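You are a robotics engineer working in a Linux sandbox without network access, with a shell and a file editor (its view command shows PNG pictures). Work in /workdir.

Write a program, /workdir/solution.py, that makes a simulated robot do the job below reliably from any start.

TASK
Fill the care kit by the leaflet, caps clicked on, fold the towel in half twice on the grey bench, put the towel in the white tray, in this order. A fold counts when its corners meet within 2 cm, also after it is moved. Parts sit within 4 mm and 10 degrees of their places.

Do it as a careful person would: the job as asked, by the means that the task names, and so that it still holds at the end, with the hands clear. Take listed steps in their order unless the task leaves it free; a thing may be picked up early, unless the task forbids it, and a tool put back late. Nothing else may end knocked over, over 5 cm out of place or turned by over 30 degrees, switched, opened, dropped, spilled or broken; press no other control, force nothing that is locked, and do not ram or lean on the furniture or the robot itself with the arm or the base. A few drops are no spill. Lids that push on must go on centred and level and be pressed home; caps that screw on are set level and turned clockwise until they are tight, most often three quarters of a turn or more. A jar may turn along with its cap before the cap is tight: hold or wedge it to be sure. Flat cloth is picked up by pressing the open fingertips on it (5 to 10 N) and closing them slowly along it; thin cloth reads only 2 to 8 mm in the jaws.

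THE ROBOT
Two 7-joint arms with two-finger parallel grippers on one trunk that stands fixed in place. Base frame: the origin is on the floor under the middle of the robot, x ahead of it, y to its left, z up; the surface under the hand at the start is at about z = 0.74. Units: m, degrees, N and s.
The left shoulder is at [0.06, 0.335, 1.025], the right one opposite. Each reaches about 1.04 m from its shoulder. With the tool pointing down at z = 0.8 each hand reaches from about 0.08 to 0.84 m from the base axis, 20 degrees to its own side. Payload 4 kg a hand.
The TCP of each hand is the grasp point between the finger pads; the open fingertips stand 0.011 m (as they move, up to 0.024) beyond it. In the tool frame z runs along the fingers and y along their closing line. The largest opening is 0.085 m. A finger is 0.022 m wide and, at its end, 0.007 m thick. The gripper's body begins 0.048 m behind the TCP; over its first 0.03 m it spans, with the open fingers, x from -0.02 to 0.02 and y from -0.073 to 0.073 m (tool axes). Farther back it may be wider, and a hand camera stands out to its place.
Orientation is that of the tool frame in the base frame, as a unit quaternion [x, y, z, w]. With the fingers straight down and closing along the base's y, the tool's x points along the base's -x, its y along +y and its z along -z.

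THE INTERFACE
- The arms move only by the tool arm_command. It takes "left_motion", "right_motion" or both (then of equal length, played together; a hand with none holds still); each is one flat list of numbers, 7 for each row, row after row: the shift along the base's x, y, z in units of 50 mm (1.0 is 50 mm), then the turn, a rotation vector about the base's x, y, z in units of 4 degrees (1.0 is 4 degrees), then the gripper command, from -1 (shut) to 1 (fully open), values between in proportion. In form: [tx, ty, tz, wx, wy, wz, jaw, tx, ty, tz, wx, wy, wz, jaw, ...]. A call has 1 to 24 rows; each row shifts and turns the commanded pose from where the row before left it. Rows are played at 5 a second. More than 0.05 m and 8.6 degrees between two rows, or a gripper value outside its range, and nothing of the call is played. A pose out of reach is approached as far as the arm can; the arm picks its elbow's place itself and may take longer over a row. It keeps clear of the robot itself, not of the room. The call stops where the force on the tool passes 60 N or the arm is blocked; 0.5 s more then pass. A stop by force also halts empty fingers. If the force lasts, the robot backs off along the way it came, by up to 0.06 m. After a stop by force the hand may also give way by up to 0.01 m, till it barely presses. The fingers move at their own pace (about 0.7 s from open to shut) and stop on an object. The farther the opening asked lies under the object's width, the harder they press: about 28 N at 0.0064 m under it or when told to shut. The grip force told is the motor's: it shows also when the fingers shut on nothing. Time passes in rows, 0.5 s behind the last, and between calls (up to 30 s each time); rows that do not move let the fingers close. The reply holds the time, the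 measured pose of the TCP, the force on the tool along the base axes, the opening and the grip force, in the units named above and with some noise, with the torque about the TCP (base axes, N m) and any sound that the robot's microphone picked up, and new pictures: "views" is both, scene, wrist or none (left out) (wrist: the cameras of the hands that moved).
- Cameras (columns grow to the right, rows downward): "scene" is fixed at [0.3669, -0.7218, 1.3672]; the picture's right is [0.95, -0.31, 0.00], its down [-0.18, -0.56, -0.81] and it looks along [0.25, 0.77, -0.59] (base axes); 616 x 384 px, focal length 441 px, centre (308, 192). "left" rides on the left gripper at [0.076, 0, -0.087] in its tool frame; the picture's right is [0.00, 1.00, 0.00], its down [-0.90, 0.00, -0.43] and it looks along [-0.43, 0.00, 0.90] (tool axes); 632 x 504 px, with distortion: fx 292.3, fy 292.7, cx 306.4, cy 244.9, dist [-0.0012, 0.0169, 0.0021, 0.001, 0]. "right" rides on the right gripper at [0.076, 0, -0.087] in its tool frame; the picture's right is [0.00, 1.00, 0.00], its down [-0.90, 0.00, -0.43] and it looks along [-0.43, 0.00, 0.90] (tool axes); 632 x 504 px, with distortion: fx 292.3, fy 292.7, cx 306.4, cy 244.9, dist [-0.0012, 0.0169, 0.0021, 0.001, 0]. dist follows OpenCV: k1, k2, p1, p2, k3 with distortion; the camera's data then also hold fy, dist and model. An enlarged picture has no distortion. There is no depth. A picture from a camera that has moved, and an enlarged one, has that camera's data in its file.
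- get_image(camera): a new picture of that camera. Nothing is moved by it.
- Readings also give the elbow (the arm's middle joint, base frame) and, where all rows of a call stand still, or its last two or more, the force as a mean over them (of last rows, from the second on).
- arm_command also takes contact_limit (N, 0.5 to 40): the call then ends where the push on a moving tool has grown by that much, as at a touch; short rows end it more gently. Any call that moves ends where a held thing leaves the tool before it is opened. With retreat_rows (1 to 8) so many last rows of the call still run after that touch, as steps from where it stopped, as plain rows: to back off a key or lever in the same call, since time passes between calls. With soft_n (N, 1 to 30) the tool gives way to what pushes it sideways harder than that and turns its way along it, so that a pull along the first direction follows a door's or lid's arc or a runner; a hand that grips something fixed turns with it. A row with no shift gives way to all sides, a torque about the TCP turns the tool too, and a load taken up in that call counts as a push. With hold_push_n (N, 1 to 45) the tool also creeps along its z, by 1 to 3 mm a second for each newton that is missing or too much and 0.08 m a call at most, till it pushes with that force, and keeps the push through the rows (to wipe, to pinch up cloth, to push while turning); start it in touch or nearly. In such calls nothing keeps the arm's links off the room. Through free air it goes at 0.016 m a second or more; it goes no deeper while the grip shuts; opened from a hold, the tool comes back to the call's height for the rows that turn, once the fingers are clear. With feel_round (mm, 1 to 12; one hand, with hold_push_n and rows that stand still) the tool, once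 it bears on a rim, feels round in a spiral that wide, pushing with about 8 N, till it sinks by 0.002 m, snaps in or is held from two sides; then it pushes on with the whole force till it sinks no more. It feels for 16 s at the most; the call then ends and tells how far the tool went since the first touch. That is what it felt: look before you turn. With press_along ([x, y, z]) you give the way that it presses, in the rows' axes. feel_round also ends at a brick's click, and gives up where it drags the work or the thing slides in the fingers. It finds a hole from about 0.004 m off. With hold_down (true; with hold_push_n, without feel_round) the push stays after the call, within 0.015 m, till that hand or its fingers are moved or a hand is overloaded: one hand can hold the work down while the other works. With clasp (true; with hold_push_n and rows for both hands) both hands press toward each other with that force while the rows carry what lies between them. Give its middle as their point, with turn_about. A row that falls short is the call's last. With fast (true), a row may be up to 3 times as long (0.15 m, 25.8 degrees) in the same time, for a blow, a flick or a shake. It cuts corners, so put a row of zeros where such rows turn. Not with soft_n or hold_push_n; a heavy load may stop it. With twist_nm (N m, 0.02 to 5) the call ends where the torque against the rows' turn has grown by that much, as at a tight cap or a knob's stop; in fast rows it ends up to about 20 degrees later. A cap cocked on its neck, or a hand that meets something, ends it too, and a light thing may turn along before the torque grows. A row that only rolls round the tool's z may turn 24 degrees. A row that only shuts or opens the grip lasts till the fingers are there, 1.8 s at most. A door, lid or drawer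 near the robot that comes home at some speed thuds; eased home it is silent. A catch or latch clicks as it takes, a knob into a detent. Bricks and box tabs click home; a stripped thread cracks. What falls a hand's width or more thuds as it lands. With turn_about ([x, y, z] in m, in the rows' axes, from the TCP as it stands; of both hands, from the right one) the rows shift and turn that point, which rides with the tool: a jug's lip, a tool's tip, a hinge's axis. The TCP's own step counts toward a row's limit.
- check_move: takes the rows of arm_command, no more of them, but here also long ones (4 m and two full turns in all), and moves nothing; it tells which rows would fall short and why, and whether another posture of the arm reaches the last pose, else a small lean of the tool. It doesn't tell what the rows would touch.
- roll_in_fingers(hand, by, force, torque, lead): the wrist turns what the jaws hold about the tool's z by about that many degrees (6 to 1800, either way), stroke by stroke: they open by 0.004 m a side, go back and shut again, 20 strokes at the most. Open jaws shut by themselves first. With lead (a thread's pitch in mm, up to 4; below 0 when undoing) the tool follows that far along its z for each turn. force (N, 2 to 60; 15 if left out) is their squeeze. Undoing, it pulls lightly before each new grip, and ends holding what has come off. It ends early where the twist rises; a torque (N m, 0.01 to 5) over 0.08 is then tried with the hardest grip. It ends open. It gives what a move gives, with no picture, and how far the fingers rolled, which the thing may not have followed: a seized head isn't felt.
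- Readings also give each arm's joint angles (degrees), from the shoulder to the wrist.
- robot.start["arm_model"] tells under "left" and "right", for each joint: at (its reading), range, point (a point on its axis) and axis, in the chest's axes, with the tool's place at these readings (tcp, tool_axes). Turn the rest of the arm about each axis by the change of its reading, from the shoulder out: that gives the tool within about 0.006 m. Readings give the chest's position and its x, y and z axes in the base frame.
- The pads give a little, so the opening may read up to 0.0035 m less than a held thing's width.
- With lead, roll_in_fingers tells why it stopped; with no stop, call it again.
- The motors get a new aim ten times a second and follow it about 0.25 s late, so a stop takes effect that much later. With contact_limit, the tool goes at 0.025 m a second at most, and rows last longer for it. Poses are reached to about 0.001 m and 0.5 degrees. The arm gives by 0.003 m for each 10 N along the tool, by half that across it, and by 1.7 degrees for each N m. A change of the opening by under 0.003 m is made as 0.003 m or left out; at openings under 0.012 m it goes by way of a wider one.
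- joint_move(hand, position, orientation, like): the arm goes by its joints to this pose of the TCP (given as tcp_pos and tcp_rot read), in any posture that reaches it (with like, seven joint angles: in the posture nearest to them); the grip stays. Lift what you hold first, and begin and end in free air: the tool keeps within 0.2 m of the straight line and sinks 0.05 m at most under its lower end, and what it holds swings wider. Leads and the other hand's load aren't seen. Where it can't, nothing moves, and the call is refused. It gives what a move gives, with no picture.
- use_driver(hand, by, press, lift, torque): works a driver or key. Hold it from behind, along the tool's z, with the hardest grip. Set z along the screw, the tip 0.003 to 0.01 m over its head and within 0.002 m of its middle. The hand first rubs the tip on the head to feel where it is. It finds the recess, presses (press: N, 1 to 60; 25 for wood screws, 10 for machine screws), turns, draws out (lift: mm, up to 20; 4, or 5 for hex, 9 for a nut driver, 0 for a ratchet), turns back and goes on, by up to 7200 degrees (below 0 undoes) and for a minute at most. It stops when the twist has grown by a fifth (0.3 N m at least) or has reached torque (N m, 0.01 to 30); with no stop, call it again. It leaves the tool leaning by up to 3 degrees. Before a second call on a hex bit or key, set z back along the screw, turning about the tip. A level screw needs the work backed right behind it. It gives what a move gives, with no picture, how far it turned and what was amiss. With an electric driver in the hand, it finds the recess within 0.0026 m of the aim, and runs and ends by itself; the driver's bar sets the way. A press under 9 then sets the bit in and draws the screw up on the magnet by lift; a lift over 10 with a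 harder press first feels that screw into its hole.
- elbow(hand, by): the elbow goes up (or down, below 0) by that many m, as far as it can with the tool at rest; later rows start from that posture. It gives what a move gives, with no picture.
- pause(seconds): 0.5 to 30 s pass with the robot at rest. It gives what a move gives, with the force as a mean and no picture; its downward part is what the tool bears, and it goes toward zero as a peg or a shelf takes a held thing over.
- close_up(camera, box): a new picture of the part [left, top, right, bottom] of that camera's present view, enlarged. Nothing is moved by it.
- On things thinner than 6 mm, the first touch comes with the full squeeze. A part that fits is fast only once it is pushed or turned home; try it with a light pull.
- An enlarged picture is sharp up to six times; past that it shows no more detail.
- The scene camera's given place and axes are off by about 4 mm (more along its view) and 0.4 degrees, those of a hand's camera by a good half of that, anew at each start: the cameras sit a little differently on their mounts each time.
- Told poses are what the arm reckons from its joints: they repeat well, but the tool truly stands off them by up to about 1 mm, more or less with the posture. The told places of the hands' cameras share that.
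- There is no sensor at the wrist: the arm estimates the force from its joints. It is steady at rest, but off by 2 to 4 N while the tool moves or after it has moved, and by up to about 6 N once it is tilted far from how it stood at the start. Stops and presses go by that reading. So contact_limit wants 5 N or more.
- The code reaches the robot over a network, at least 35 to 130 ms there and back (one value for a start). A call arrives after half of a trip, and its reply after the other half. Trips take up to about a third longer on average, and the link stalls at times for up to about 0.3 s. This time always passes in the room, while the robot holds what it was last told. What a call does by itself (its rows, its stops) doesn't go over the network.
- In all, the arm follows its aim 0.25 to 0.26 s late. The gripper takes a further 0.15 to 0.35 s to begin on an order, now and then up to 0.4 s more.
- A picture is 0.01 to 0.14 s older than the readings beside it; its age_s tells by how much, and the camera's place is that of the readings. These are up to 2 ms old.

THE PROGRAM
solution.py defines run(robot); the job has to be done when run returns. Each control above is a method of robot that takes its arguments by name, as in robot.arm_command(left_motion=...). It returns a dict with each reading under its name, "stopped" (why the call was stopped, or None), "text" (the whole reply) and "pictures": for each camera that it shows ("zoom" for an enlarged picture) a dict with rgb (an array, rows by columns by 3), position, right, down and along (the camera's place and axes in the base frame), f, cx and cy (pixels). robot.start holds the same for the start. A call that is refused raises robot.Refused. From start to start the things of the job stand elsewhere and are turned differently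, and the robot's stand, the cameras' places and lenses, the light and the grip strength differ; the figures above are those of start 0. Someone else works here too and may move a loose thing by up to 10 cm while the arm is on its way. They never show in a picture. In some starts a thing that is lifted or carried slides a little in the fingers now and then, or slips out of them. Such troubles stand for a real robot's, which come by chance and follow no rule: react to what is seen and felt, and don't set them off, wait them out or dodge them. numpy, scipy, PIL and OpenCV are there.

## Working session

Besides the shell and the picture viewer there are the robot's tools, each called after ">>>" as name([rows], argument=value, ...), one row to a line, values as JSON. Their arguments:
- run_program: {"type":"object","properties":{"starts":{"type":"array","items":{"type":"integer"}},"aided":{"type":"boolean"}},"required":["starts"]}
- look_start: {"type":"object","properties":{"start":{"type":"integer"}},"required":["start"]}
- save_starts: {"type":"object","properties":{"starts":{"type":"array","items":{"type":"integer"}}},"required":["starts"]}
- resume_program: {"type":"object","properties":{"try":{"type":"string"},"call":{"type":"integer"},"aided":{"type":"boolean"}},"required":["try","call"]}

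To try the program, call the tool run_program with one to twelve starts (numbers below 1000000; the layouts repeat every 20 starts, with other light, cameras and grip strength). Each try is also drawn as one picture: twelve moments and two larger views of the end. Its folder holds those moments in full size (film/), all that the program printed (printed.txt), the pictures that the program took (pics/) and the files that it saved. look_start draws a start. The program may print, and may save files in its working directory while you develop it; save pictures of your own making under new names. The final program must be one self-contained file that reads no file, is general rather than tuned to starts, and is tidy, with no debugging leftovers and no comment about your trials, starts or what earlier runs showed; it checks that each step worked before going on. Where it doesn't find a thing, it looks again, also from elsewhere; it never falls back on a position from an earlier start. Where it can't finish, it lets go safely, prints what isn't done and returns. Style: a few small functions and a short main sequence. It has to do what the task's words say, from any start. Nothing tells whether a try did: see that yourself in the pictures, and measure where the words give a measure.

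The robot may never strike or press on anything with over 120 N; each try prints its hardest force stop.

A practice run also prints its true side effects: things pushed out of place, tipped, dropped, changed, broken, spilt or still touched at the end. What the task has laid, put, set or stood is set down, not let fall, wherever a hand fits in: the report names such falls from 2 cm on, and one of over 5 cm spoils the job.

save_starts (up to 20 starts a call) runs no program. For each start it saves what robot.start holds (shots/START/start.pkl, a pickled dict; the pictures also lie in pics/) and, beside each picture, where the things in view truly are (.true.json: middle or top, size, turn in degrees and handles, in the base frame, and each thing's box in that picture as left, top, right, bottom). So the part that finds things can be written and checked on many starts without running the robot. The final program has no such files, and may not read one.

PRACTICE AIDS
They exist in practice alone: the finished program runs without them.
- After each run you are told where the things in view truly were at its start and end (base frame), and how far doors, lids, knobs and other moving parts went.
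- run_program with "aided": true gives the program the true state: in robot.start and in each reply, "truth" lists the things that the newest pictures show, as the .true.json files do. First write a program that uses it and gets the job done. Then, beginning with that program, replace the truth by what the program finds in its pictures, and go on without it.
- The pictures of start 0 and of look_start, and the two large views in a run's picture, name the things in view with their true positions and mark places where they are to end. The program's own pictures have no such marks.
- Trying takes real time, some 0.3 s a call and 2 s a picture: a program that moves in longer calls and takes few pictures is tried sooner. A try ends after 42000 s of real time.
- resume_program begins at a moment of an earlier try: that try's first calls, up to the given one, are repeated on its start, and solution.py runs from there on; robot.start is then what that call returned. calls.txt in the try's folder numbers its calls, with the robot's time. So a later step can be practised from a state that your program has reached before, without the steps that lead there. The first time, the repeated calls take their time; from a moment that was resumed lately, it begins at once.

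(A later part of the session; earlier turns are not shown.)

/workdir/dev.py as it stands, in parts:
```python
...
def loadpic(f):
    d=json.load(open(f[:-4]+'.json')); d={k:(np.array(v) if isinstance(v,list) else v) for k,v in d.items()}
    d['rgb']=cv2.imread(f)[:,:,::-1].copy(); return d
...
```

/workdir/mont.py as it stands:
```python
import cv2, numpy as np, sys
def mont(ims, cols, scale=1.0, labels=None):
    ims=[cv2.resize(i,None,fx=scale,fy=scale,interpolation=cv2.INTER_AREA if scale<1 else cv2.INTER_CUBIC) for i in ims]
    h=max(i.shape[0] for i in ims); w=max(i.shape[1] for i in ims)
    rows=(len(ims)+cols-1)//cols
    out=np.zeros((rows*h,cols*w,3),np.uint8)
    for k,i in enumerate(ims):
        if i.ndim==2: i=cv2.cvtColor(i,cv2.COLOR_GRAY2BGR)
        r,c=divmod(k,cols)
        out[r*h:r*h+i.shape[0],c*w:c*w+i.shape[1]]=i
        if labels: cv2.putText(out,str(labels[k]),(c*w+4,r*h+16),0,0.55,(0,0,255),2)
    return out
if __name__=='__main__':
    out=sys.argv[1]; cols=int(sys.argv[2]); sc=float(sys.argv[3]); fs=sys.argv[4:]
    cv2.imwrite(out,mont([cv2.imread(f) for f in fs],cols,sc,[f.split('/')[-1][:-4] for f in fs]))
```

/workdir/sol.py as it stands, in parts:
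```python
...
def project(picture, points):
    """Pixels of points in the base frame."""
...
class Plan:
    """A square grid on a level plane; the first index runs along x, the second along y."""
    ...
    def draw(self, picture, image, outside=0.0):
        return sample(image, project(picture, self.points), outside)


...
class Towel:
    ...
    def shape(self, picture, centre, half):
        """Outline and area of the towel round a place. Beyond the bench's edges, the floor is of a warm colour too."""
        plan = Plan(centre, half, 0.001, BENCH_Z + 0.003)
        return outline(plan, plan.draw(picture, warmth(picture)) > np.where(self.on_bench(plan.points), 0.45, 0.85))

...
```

View /workdir/runs/063_start316/film.png

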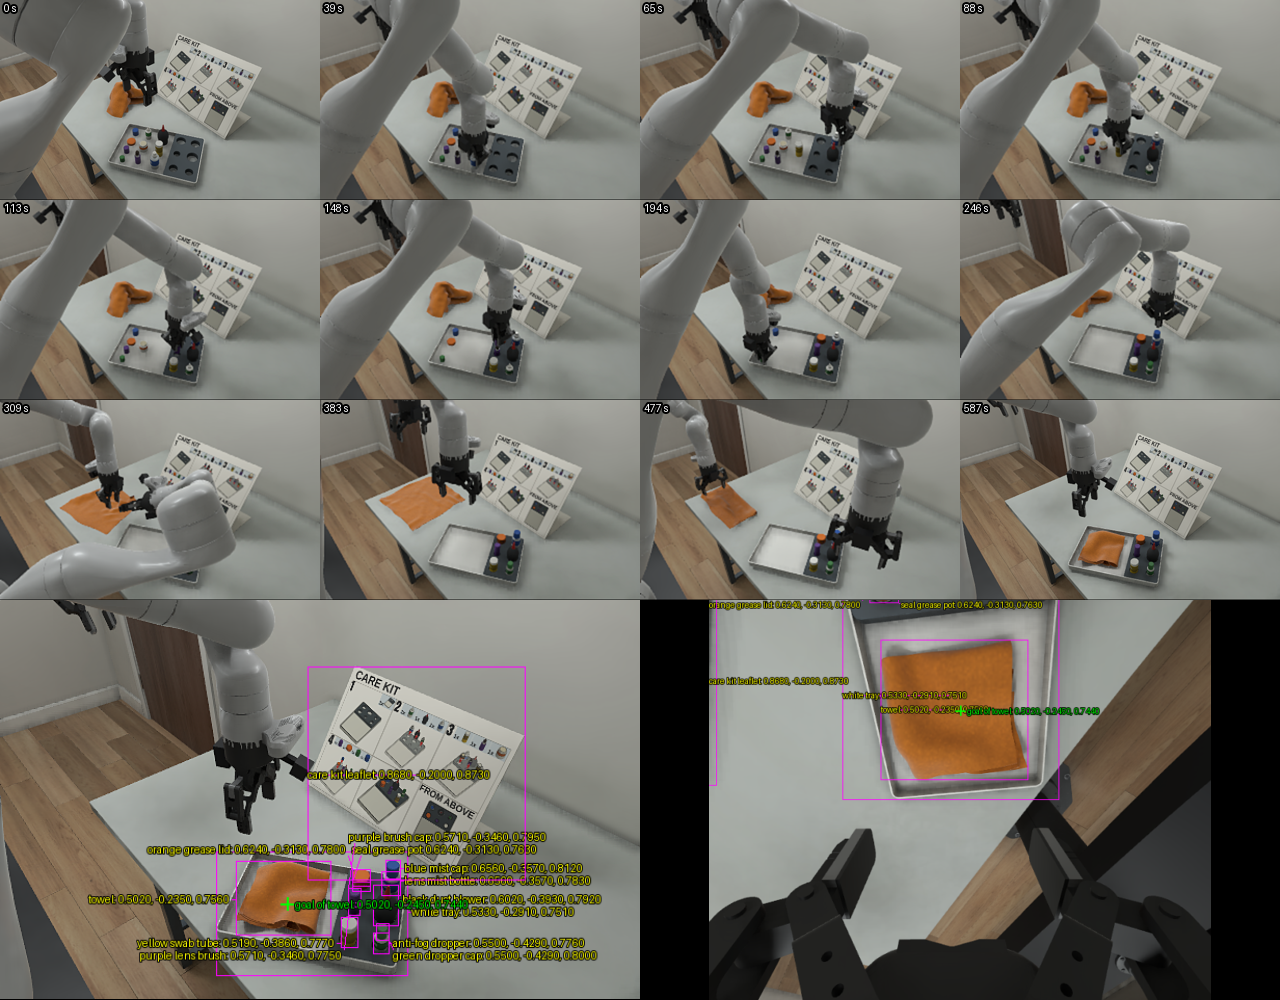

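```bash
cd /workdir; ls runs/063_start316/film; python3 - <<'E'
import cv2,glob,json,numpy as np,sol,dev
from mont import mont
ims=[];lab=[]
C={303:(.522,-.467),306:(.547,-.264),316:(.502,-.235),310:(.379,-.53),317:(.584,-.364),300:(.582,-.172)}
for s,c in C.items():
    f=sorted(glob.glob(f'runs/063_start{s}/pics/*_right.png'))[-1]; p=dev.loadpic(f)
    plan=sol.Plan(c,0.13,0.0006,0.75); ims.append(plan.draw(p,p['rgb'])[::-1,::-1,::-1]); lab.append(s)
cv2.imwrite('viz/a.png',mont(ims,3,1.0,lab))
E
```

```text
00_0s.png
01_39s.png
02_65s.png
03_88s.png
04_113s.png
05_148s.png
06_194s.png
07_246s.png
08_309s.png
09_383s.png
10_477s.png
11_587s.png
```

View /workdir/viz/a.png

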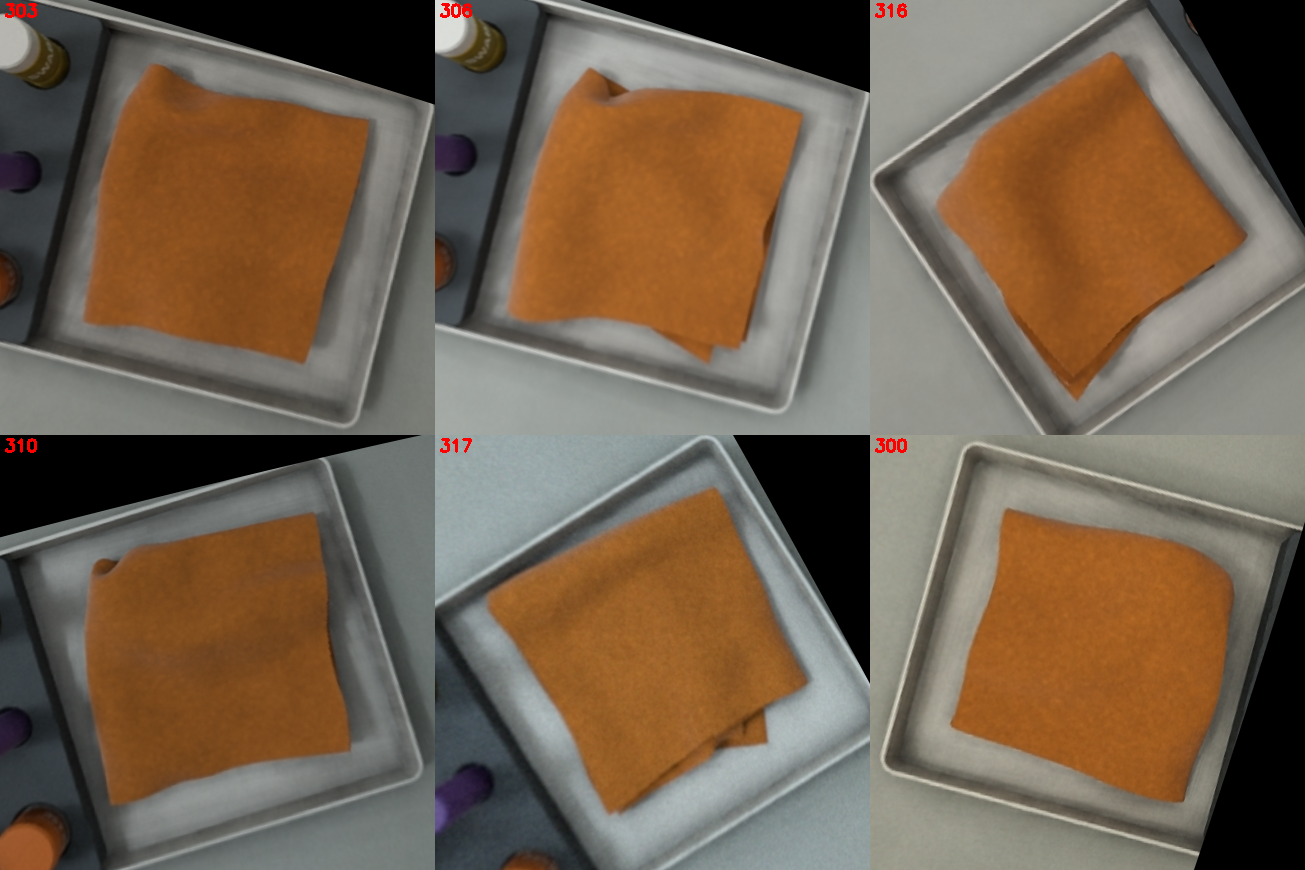

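```bash
cd /workdir; cat t36.py; grep -A1 -E "^(FOLD2|laid|END|overtray|passed)" runs/062_start280/log.txt | cut -c1-200; cat > t46.py <<'E'
import sys,glob,re,numpy as np
for run in sys.argv[1:]:
  for d in sorted(glob.glob(f'runs/{run}_start*')):
    L=open(d+'/log.txt').read().split('\n'); S={}
    for a,b in zip(L,L[1:]):
        t=a[:10].strip()
        if t in('FOLD1','FOLD2','laid','END','left off','slid') and b.strip().startswith('[['):
            m=re.match(r'\s*(\[\[.*\]\]) (\S+) (\S+)',b); S[t]=(np.array(eval(m[1])),float(m[3]))
    if 'END' not in S: continue
    print(d[5:],*[f"{t} z{S[t][0][[3,0,1,2],2].tolist()} top{S[t][1]*1000-740:.0f}" for t in('FOLD2','slid','laid','END')])
E
python3 t46.py 060 061 062
```

```text
"""corners relative to the bottom one (3), in the folded towel's frame (x ahead along the side edge, y inward), at FOLD2 and END"""
import sys,glob,re,ast,numpy as np
from sol import *
A=[]
for run in sys.argv[1:]:
  for d in sorted(glob.glob(f'runs/{run}_start*')):
    s=int(d.split('start')[-1]); L=open(d+'/log.txt').read().split('\n'); o={}; ang=0
    for i,l in enumerate(L):
        if l.startswith('way'): ang=float(l.split()[1])-6*(run>='060')
        if l.startswith(('FOLD2','END')):
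            c=np.array(ast.literal_eval(re.search(r'\[\[.*\]\]',L[i+1])[0])); a=ang if l[0]=='E' else 0
            o[l[0]]=np.c_[to_frame(np.r_[c[3,:2],a],c),c[:,2]-c[3,2]][:3].round().astype(int)
    if 'F' in o: print(s,*[f"{k} {str(v.tolist()).replace(' ','')}" for k,v in o.items()])
    if len(o)==2: A.append([o['F'],o['E']])
A=np.array(A); print('median F',np.median(A[:,0],0).tolist(),'E',np.median(A[:,1],0).tolist())
FOLD2      t504.2 real1646 stop=None |l [0.495, 0.167, 0.952] F[-0.5, 1.7, -1.0] w85.1 |r [0.48, -0.551, 1.02] F[-0.9, -1.3, 1.2] w85.1
      [[424, 123, 3], [422, 134, 8], [434, 129, 6], [422, 137, 1]] 0.27 0.761
--
passed     t563.6 real1950 stop=None |l [0.468, 0.353, 1.151] F[-0.7, 2.1, 0.4] w30.1 |r [0.471, 0.154, 1.071] F[0.5, -0.6, 1.8] w4.0
      [[468, 170, 351], [472, 181, 344], [472, 170, 338], [465, 181, 340]] 0.09 1.091
--
overtray   t568.2 real1981 stop=None |l [0.468, 0.353, 1.15] F[-0.6, 0.6, 0.3] w30.1 |r [0.607, -0.26, 1.038] F[0.2, -1.4, 0.6] w4.0
      [[621, -249, 317], [632, -249, 311], [622, -254, 305], [630, -242, 307]] 0.1 1.057
laid       t573.6 real2026 stop=None |l [0.468, 0.353, 1.15] F[-0.6, 1.1, 0.8] w30.1 |r [0.532, -0.106, 0.772] F[0.3, -2.2, 2.5] w4.0
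      [[538, -81, 31], [549, -81, 27], [543, -92, 30], [548, -83, 19]] 0.25 0.777
--
END        t580.3 real2048 stop=None |l [0.468, 0.353, 1.15] F[0.5, 0.5, -2.1] w30.1 |r [0.599, -0.121, 0.951] F[-2.3, -0.8, 0.6] w84.8
      [[527, -81, 13], [543, -81, 13], [538, -92, 12], [544, -83, 5]] 0.25 0.771
060_start240 FOLD2 z[1, 3, 11, 14] top31 slid z[-23, -13, 5, 6] top31 laid z[21, 22, 10, 25] top47 END z[5, 7, 11, 9] top46
060_start241 FOLD2 z[1, 5, 16, 20] top30 slid z[-27, -8, 13, 16] top30 laid z[19, 31, 17, 28] top43 END z[5, 8, 13, 15] top43
060_start242 FOLD2 z[1, 8, 16, 14] top26 slid z[-19, -5, 4, 4] top23 laid z[25, 28, 27, 28] top35 END z[5, 10, 15, 15] top35
060_start245 FOLD2 z[2, 9, 7, 8] top27 slid z[-24, -1, 0, 1] top28 laid z[24, 34, 28, 34] top58 END z[7, 28, 22, 21] top55
060_start247 FOLD2 z[1, 9, 17, 19] top39 slid z[-23, -11, 12, 14] top39 laid z[29, 35, 22, 34] top49 END z[5, 10, 12, 14] top48
060_start248 FOLD2 z[1, 11, 7, 8] top32 slid z[-27, -8, -4, -2] top30 laid z[23, 28, 29, 32] top33 END z[5, 10, 9, 10] top32
060_start249 FOLD2 z[1, 9, 16, 20] top42 slid z[-26, -13, 10, 11] top42 laid z[12, 24, 22, 28] top44 END z[5, 27, 22, 27] top44
060_start252 FOLD2 z[1, 3, 12, 10] top34 slid z[-24, -21, -2, -2] top34 laid z[27, 25, 33, 27] top51 END z[5, 7, 14, 11] top51
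060_start253 FOLD2 z[2, 4, 16, 10] top25 slid z[-4, -9, 10, -4] top19 laid z[25, 26, 31, 29] top32 END z[7, 7, 17, 11] top30
060_start254 FOLD2 z[1, 11, 27, 30] top32 slid z[-13, 0, 14, 16] top31 laid z[19, 24, 18, 25] top44 END z[5, 8, 17, 17] top42
061_start260 FOLD2 z[1, 4, 8, 7] top28 slid z[-25, -24, -18, -17] top27 laid z[28, 30, 36, 30] top36 END z[5, 9, 14, 11] top30
061_start261 FOLD2 z[1, 5, 10, 15] top25 slid z[-25, -13, -2, -4] top25 laid z[43, 46, 35, 50] top50 END z[5, 9, 13, 16] top45
061_start263 FOLD2 z[2, 1, 13, 2] top20 slid z[-2, -15, -1, -15] top20 laid z[23, 23, 30, 27] top32 END z[7, 5, 17, 6] top30
061_start266 FOLD2 z[1, 4, 9, 10] top27 slid z[-25, -14, -5, -8] top28 laid z[30, 24, 30, 30] top40 END z[5, 7, 13, 13] top40
061_start270 FOLD2 z[1, 7, 9, 11] top33 slid z[-27, -17, -17, -14] top33 laid z[27, 28, 26, 27] top45 END z[5, 10, 11, 12] top45
061_start271 FOLD2 z[1, 3, 6, 5] top26 slid z[-25, -16, -12, -12] top26 laid z[28, 24, 28, 27] top32 END z[5, 8, 10, 10] top32
061_start275 FOLD2 z[1, 5, 10, 7] top33 slid z[-25, -20, -2, -11] top32 laid z[26, 25, 24, 31] top40 END z[5, 15, 14, 21] top40
061_start277 FOLD2 z[1, 3, 8, 9] top33 slid z[-21, -20, -6, -8] top31 laid z[26, 25, 30, 30] top40 END z[5, 9, 13, 14] top40
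061_start278 FOLD2 z[1, 4, 9, 9] top32 slid z[-13, -13, -7, -8] top34 laid z[34, 31, 33, 30] top34 END z[5, 7, 14, 12] top32
061_start279 FOLD2 z[1, 4, 7, 9] top25 slid z[-26, -21, -17, -13] top25 laid z[29, 29, 32, 34] top43 END z[5, 7, 9, 11] top43
062_start280 FOLD2 z[1, 3, 8, 6] top21 slid z[-26, -8, -5, -1] top20 laid z[19, 31, 27, 30] top37 END z[5, 13, 13, 12] top31
062_start282 FOLD2 z[1, 8, 12, 12] top26 slid z[-24, -12, -2, 0] top26 laid z[21, 25, 30, 28] top42 END z[5, 10, 13, 14] top39
062_start285 FOLD2 z[1, 3, 13, 15] top27 slid z[-27, -19, -10, -7] top27 laid z[18, 28, 34, 36] top39 END z[5, 9, 15, 16] top35
062_start288 FOLD2 z[1, 11, 3, 6] top42 slid z[-26, -14, -11, -9] top40 laid z[20, 27, 33, 31] top39 END z[5, 10, 9, 11] top37
062_start289 FOLD2 z[1, 9, 16, 19] top43 slid z[-28, -21, -10, -9] top32 laid z[18, 26, 35, 35] top35 END z[5, 10, 18, 18] top30
062_start291 FOLD2 z[1, 3, 8, 9] top33 slid z[-28, -22, -8, -7] top32 laid z[19, 25, 28, 27] top46 END z[5, 6, 8, 9] top46
062_start292 FOLD2 z[2, 1, 14, 2] top29 slid z[-20, -24, 0, -21] top29 laid z[21, 29, 27, 16] top32 END z[7, 5, 18, 8] top31
062_start293 FOLD2 z[1, 2, 13, 15] top28 slid z[-31, -29, -6, -8] top26 laid z[19, 24, 30, 29] top36 END z[5, 5, 16, 13] top35
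062_start294 FOLD2 z[1, 1, 18, 2] top23 slid z[-7, -21, 14, -10] top19 laid z[26, 24, 34, 28] top34 END z[6, 5, 22, 6] top31
```

```bash
cd /workdir; tail -22 runs/063_start316/calls.txt | cut -c1-200; for s in 300 301 303 304 306 307 310 315 316 317 318 319; do echo $s $(tail -20 runs/063_start$s/calls.txt | grep -c check_move); done; grep -h "^way" runs/06[012]_*/log.txt | sort | uniq -c | awk '{print $3,$4}' | tr '\n' ';'
```

```text
240 542.3 s arm_command
241 543.3 s arm_command
242 548.6 s arm_command
243 550.0 s arm_command
244 556.2 s arm_command
245 557.0 s arm_command
246 558.5 s arm_command
247 560.5 s arm_command
248 561.8 s arm_command
249 563.2 s arm_command
250 565.6 s arm_command
251 567.0 s arm_command
252 568.3 s arm_command
253 569.5 s arm_command
254 569.6 s check_move
255 573.7 s arm_command
256 579.3 s arm_command
257 580.9 s arm_command
258 582.3 s arm_command
259 583.4 s arm_command
260 584.2 s arm_command
261 586.8 s arm_command
300 1
301 1
303 1
304 1
306 1
307 1
310 2
315 1
316 1
317 1
318 1
319 1
-10 0;-105 0;-14 0;-15 0;-21 0;-59 0;-7 8;-86 0;-89 0;-9 0;-98 0;0 0;0 8;165 0;17 8;178 0;185 0;
```

```bash
cd /workdir; cat > lv.py <<'E'
"""lv.py RUN n size starts...: plan views of the last n left pictures"""
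import cv2,glob,sys,numpy as np,sol,dev
from mont import mont
run,n,size=sys.argv[1],int(sys.argv[2]),int(sys.argv[3]); ims=[];lab=[]
for s in sys.argv[4:]:
    for f in sorted(glob.glob(f'runs/{run}_start{s}/pics/*_left.png'))[-n:]:
        p=dev.loadpic(f); d=np.cos(np.radians(20))*p['along']-np.sin(np.radians(20))*p['down']
        c=p['position']+d*(0.745-p['position'][2])/d[2]
        plan=sol.Plan(c,0.19,0.38/size,0.745); ims.append(plan.draw(p,p['rgb'])[::-1,::-1,::-1][:size,:size]); lab.append(f"{s} {f.split('/')[-1][:3]}")
cv2.imwrite('viz/a.png',mont(ims,n,1.0,lab))
E
python3 lv.py 063 6 250 303 306 316 310 317
```

```text
(no output)
```

View /workdir/viz/a.png

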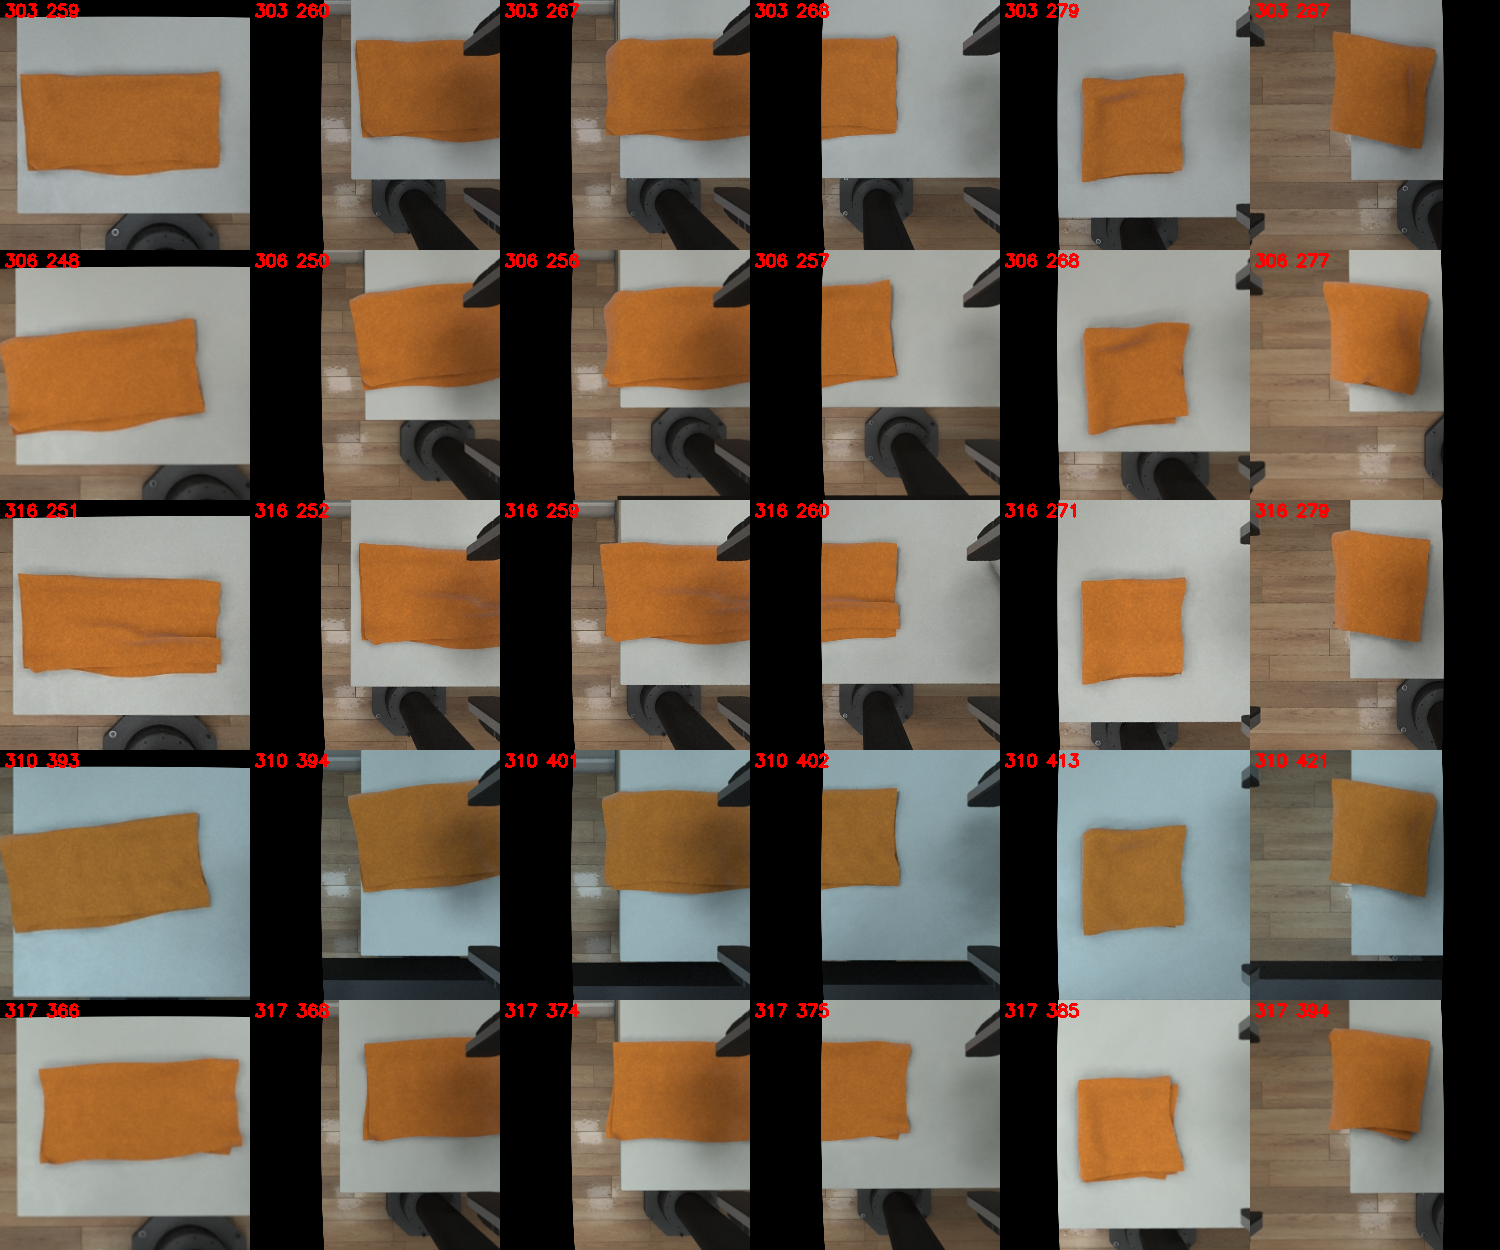

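```bash
cd /workdir; python3 - <<'E'
import cv2,glob,json,numpy as np,sol,dev,pickle
from mont import mont
ims=[];lab=[]
C={303:(.522,-.467),306:(.547,-.264),316:(.502,-.235),310:(.379,-.53),317:(.584,-.364),300:(.582,-.172),301:(.545,-.422),318:(.522,-.305)}
for s,c in C.items():
    f=sorted(glob.glob(f'runs/063_start{s}/film/*.png'))[-1]; im=cv2.imread(f)
    p=dev.loadpic(sorted(glob.glob(f'runs/063_start{s}/pics/*_scene.png'))[0]); k=im.shape[1]/p['rgb'].shape[1]
    u,v=(sol.project(p,[*c,0.75])*k).astype(int); h=int(65*k)
    im=cv2.copyMakeBorder(im,200,200,200,200,0)[v+200-h:v+200+h,u+200-h:u+200+h]
    ims.append(cv2.resize(im,(370,370),interpolation=cv2.INTER_CUBIC)); lab.append(s)
print(k)
cv2.imwrite('viz/a.png',mont(ims,4,1.0,lab))
E
```

```text
1.0389610389610389
```

View /workdir/viz/a.png

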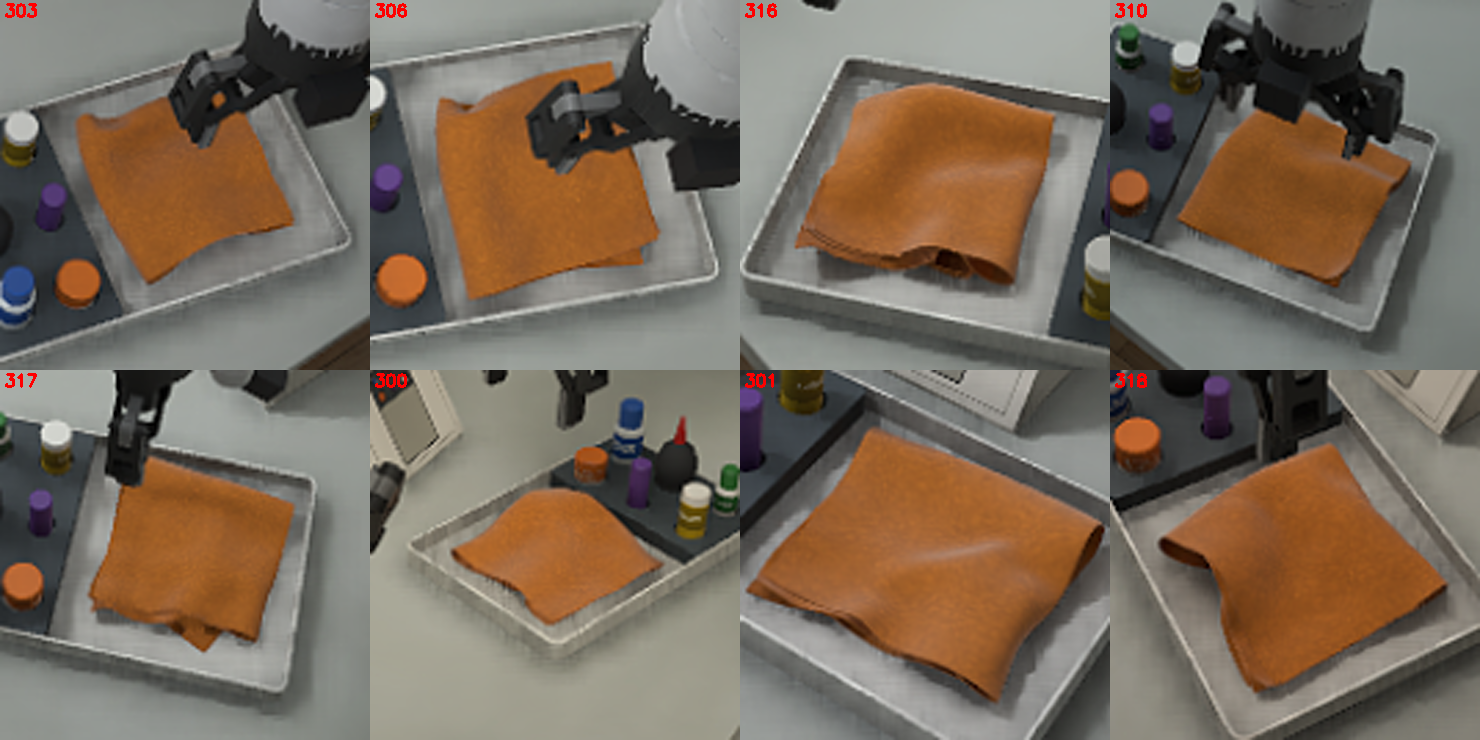

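```bash
cd /workdir; diff src_062/d_fold.py src/d_fold.py; diff src_062/c_towel.py src/c_towel.py; grep -n "BEND" -A6 old_src18/d_fold.py | head -40; python3 t36.py 061 062
```

```text
76c76
<         p = within_reach("left", view_pose("left", at_height(target, BENCH_Z), distance, yaw, lean, off_axis), outward)
---
>         p = within_reach("left", view_pose(at_height(target, BENCH_Z), distance, yaw, lean, off_axis), outward)
82c82
<         for target, yaw in (((0.42, 0.28), 270), ((0.35, 0.25), 180), ((0.45, 0.5), 270), ((0.45, 0.1), 270)):
---
>         for target, yaw in (((0.42, 0.28), 270), ((0.35, 0.25), 180), ((0.45, 0.1), 270), ((0.45, 0.45), 270)):
301c301,302
<         If that fails, the edge is set down again; the next try leaves a flap of another length."""
---
>         Its far finger keeps short of the cloth beyond the pinch. If that fails, the edge is set down again;
>         the next try leaves a flap of another length."""
323c324,325
<             before, grip = round_tip(tip, (0.0, 0.0, -0.05), (0.0, 0.0, 0.0))
---
>             narrower = np.clip((tip - fingertip(lifted)) @ rotation(wait).apply([0.0, 1.0, 0.0]) + 0.005, 0.0, 0.02)
>             before, grip = [changed(p, opening=p[6] - narrower) for p in round_tip(tip, *[(0.0, -narrower / 2, z) for z in (-0.05, 0.0)])]
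353c355
<         for worth, grip in options[:12]:
---
>         for _, grip in options[:12]:
357c359
<             print("option", round(worth, 2), (centre * 1000).round().tolist(), round(angle), round(span, 3), hold.turn, ok)
---
>             print("option", (centre * 1000).round().tolist(), round(angle), round(span, 3), hold.turn, ok)
405c407
<         for _ in range(4):
---
>         for _ in range(7):
411c413
<             corners = near_corners(points, found)
---
>             corners = near_corners(points, tips(points))
463c465
<             left, right = [near[h] + turn / 180 * creep * X for h, creep in zip(HANDS, (0.002, 0.011))]
---
>             left, right = [near[h] + turn / 180 * creep * X for h, creep in zip(HANDS, (0.002, 0.01))]
499c501
<         goal = corners.point(start[0] - end[0] + 0.003, end[1] - start[1] - 0.009)
---
>         goal = corners.point(start[0] - end[0] + 0.001, end[1] - start[1] - 0.0065)
588c590
<         view = view_pose("right", at_height(centre, BENCH_Z), 0.3, arms.pose["right"][3], 0, 20)
---
>         view = view_pose(at_height(centre, BENCH_Z), 0.3, arms.pose["right"][3], 0, 20)
47c47,48
<     pale = np.clip((plan.draw(picture, balanced(picture)[..., 2].copy()) - 0.55) / 0.25, 0, 1)
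---
>     red, _, blue = np.moveaxis(plan.draw(picture, balanced(picture), 1e-3), -1, 0)
>     grey = np.clip((blue - 0.45) / 0.25, 0, 1) * np.clip((1.15 - red / blue) / 0.1, 0, 1)
49c50
<     front, left = [clear * sign * ndimage.gaussian_filter(pale, 1.0, order=order) for sign, order in ((1, (1, 0)), (-1, (0, 1)))]
---
>     front, left = [clear * sign * ndimage.gaussian_filter(grey, 1.0, order=order) for sign, order in ((1, (1, 0)), (-1, (0, 1)))]
51c52
<     return np.r_[plan.place(np.unravel_index(strength.argmax(), strength.shape)), 0.0] if strength.max() > 0.1 else None
---
>     return np.r_[plan.place(np.unravel_index(strength.argmax(), strength.shape)), 0.0] if strength.max() > 0.15 else None
552:        if not BEND:
553-            return
554-        hanging = self.arms.pose["right"]
555-        self.carry({"right": easy_face_pose("right", place, 0.27, 0.0, 82, 8)}, rest=4)
556-        self.note("bent")
557-        self.carry({"right": hanging})
558-
260 F [[-6,2,3],[-3,-4,7],[-4,4,6]] E [[-13,-1,4],[-7,1,9],[-10,11,6]]
261 F [[-1,-1,4],[7,14,9],[-3,2,14]] E [[-1,0,4],[2,23,8],[-7,13,11]]
263 F [[-17,0,-1],[-15,1,11],[-18,-6,0]] E [[-16,-2,-2],[-19,9,10],[-20,-3,-1]]
266 F [[0,7,3],[4,-2,8],[-3,-1,9]] E [[-6,10,2],[-2,7,8],[-8,9,8]]
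270 F [[-1,1,6],[-3,0,8],[-4,0,10]] E [[-4,2,5],[-8,9,6],[-10,11,7]]
271 F [[-1,5,2],[1,-2,5],[-4,0,4]] E [[-12,11,3],[-13,11,5],[-18,14,5]]
275 F [[-3,3,4],[16,0,9],[-2,-8,6]] E [[-14,12,10],[-2,18,9],[-20,11,16]]
277 F [[-7,6,2],[-1,-7,7],[-5,-5,8]] E [[-4,0,4],[2,-9,8],[-4,-7,9]]
278 F [[-14,7,3],[-11,9,8],[-13,12,8]] E [[-16,4,2],[-16,12,9],[-18,18,7]]
279 F [[-4,2,3],[0,-2,6],[-2,0,8]] E [[-8,3,2],[-6,5,4],[-8,7,6]]
280 F [[2,-14,2],[0,-3,7],[12,-8,5]] E [[4,-17,8],[-2,-2,8],[11,-2,7]]
282 F [[-3,-3,7],[2,-8,11],[8,-9,11]] E [[-5,-4,5],[1,-5,8],[7,-1,9]]
285 F [[1,-4,2],[4,-3,12],[6,-8,14]] E [[-2,-3,4],[-2,6,10],[-1,4,11]]
288 F [[0,-2,10],[11,-11,2],[14,-8,5]] E [[-5,-2,5],[3,-3,4],[2,5,6]]
289 F [[2,-6,8],[12,-8,15],[9,-9,18]] E [[-1,-6,5],[-3,-2,13],[-2,1,13]]
291 F [[0,1,2],[6,-9,7],[5,-9,8]] E [[-2,-4,1],[0,-4,3],[-5,-3,4]]
292 F [[2,-19,-1],[25,-14,12],[-2,4,0]] E [[0,-15,-2],[4,0,11],[-3,5,1]]
293 F [[-4,-5,1],[17,-9,12],[7,-8,14]] E [[-7,-1,0],[3,-4,11],[-4,5,8]]
294 F [[-19,9,0],[3,-3,17],[-15,1,1]] E [[-17,0,-1],[-12,0,16],[-19,-3,0]]
median F [[-1.0, 1.0, 3.0], [3.0, -3.0, 8.0], [-2.0, -5.0, 8.0]] E [[-5.0, -1.0, 4.0], [-2.0, 1.0, 8.0], [-7.0, 5.0, 7.0]]
```

```bash
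cd /workdir; cat z2.py | head -30; python3 z2.py 4 370 '062_280,282,285,288,289,291,293,294:laid:scene' '061_275,261,266,270:laid:scene'
```

```text
"""z2.py ncols width  RUN_start:tag:cam[:w] ...  (tag may be regex; cam scene/left/right; w = wide picture)"""
import sys,glob,pickle,re,numpy as np,cv2
from sol import project
cols,W=int(sys.argv[1]),int(sys.argv[2]); tiles=[]
for a in sys.argv[3:]:
    run,tag,cams,*w=a.split(':')
    r,ss=run.split('_')
    for s in ss.split(','):
      for f in sorted(glob.glob(f'runs/{r}_start{s}/snap_*.pkl')):
        name=f.split('snap_')[-1][:-4]
        if not re.fullmatch(r'(\d+_)?('+tag+')(_\\w+)?',name): continue
        d=pickle.load(open(f,'rb'))
        for cam in cams.split(','):
            p=d['wide' if w else 'zoom'].get(cam)
            if p is None: continue
            im=p['rgb'][:,:,::-1].copy(); k=W/im.shape[1]; im=cv2.resize(im,(W,int(W*0.8)),interpolation=cv2.INTER_AREA); ky=im.shape[0]/p['rgb'].shape[0]
            for j,(u,v) in enumerate(project(p,d['corners'])):
                if abs(u)<5000 and abs(v)<5000: cv2.circle(im,(int(u*k),int(v*ky)),2,[(0,0,255),(0,255,0),(255,0,0),(255,0,255)][j],-1)
            cv2.putText(im,f'{s} {name} {cam[0]}',(3,12),0,0.42,(0,0,0),3); cv2.putText(im,f'{s} {name} {cam[0]}',(3,12),0,0.42,(255,255,255),1)
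            tiles.append(im)
while len(tiles)%cols: tiles.append(tiles[0]*0)
cv2.imwrite('viz/a.png',np.vstack([np.hstack(tiles[i:i+cols]) for i in range(0,len(tiles),cols)]))
print(len(tiles))
12
```

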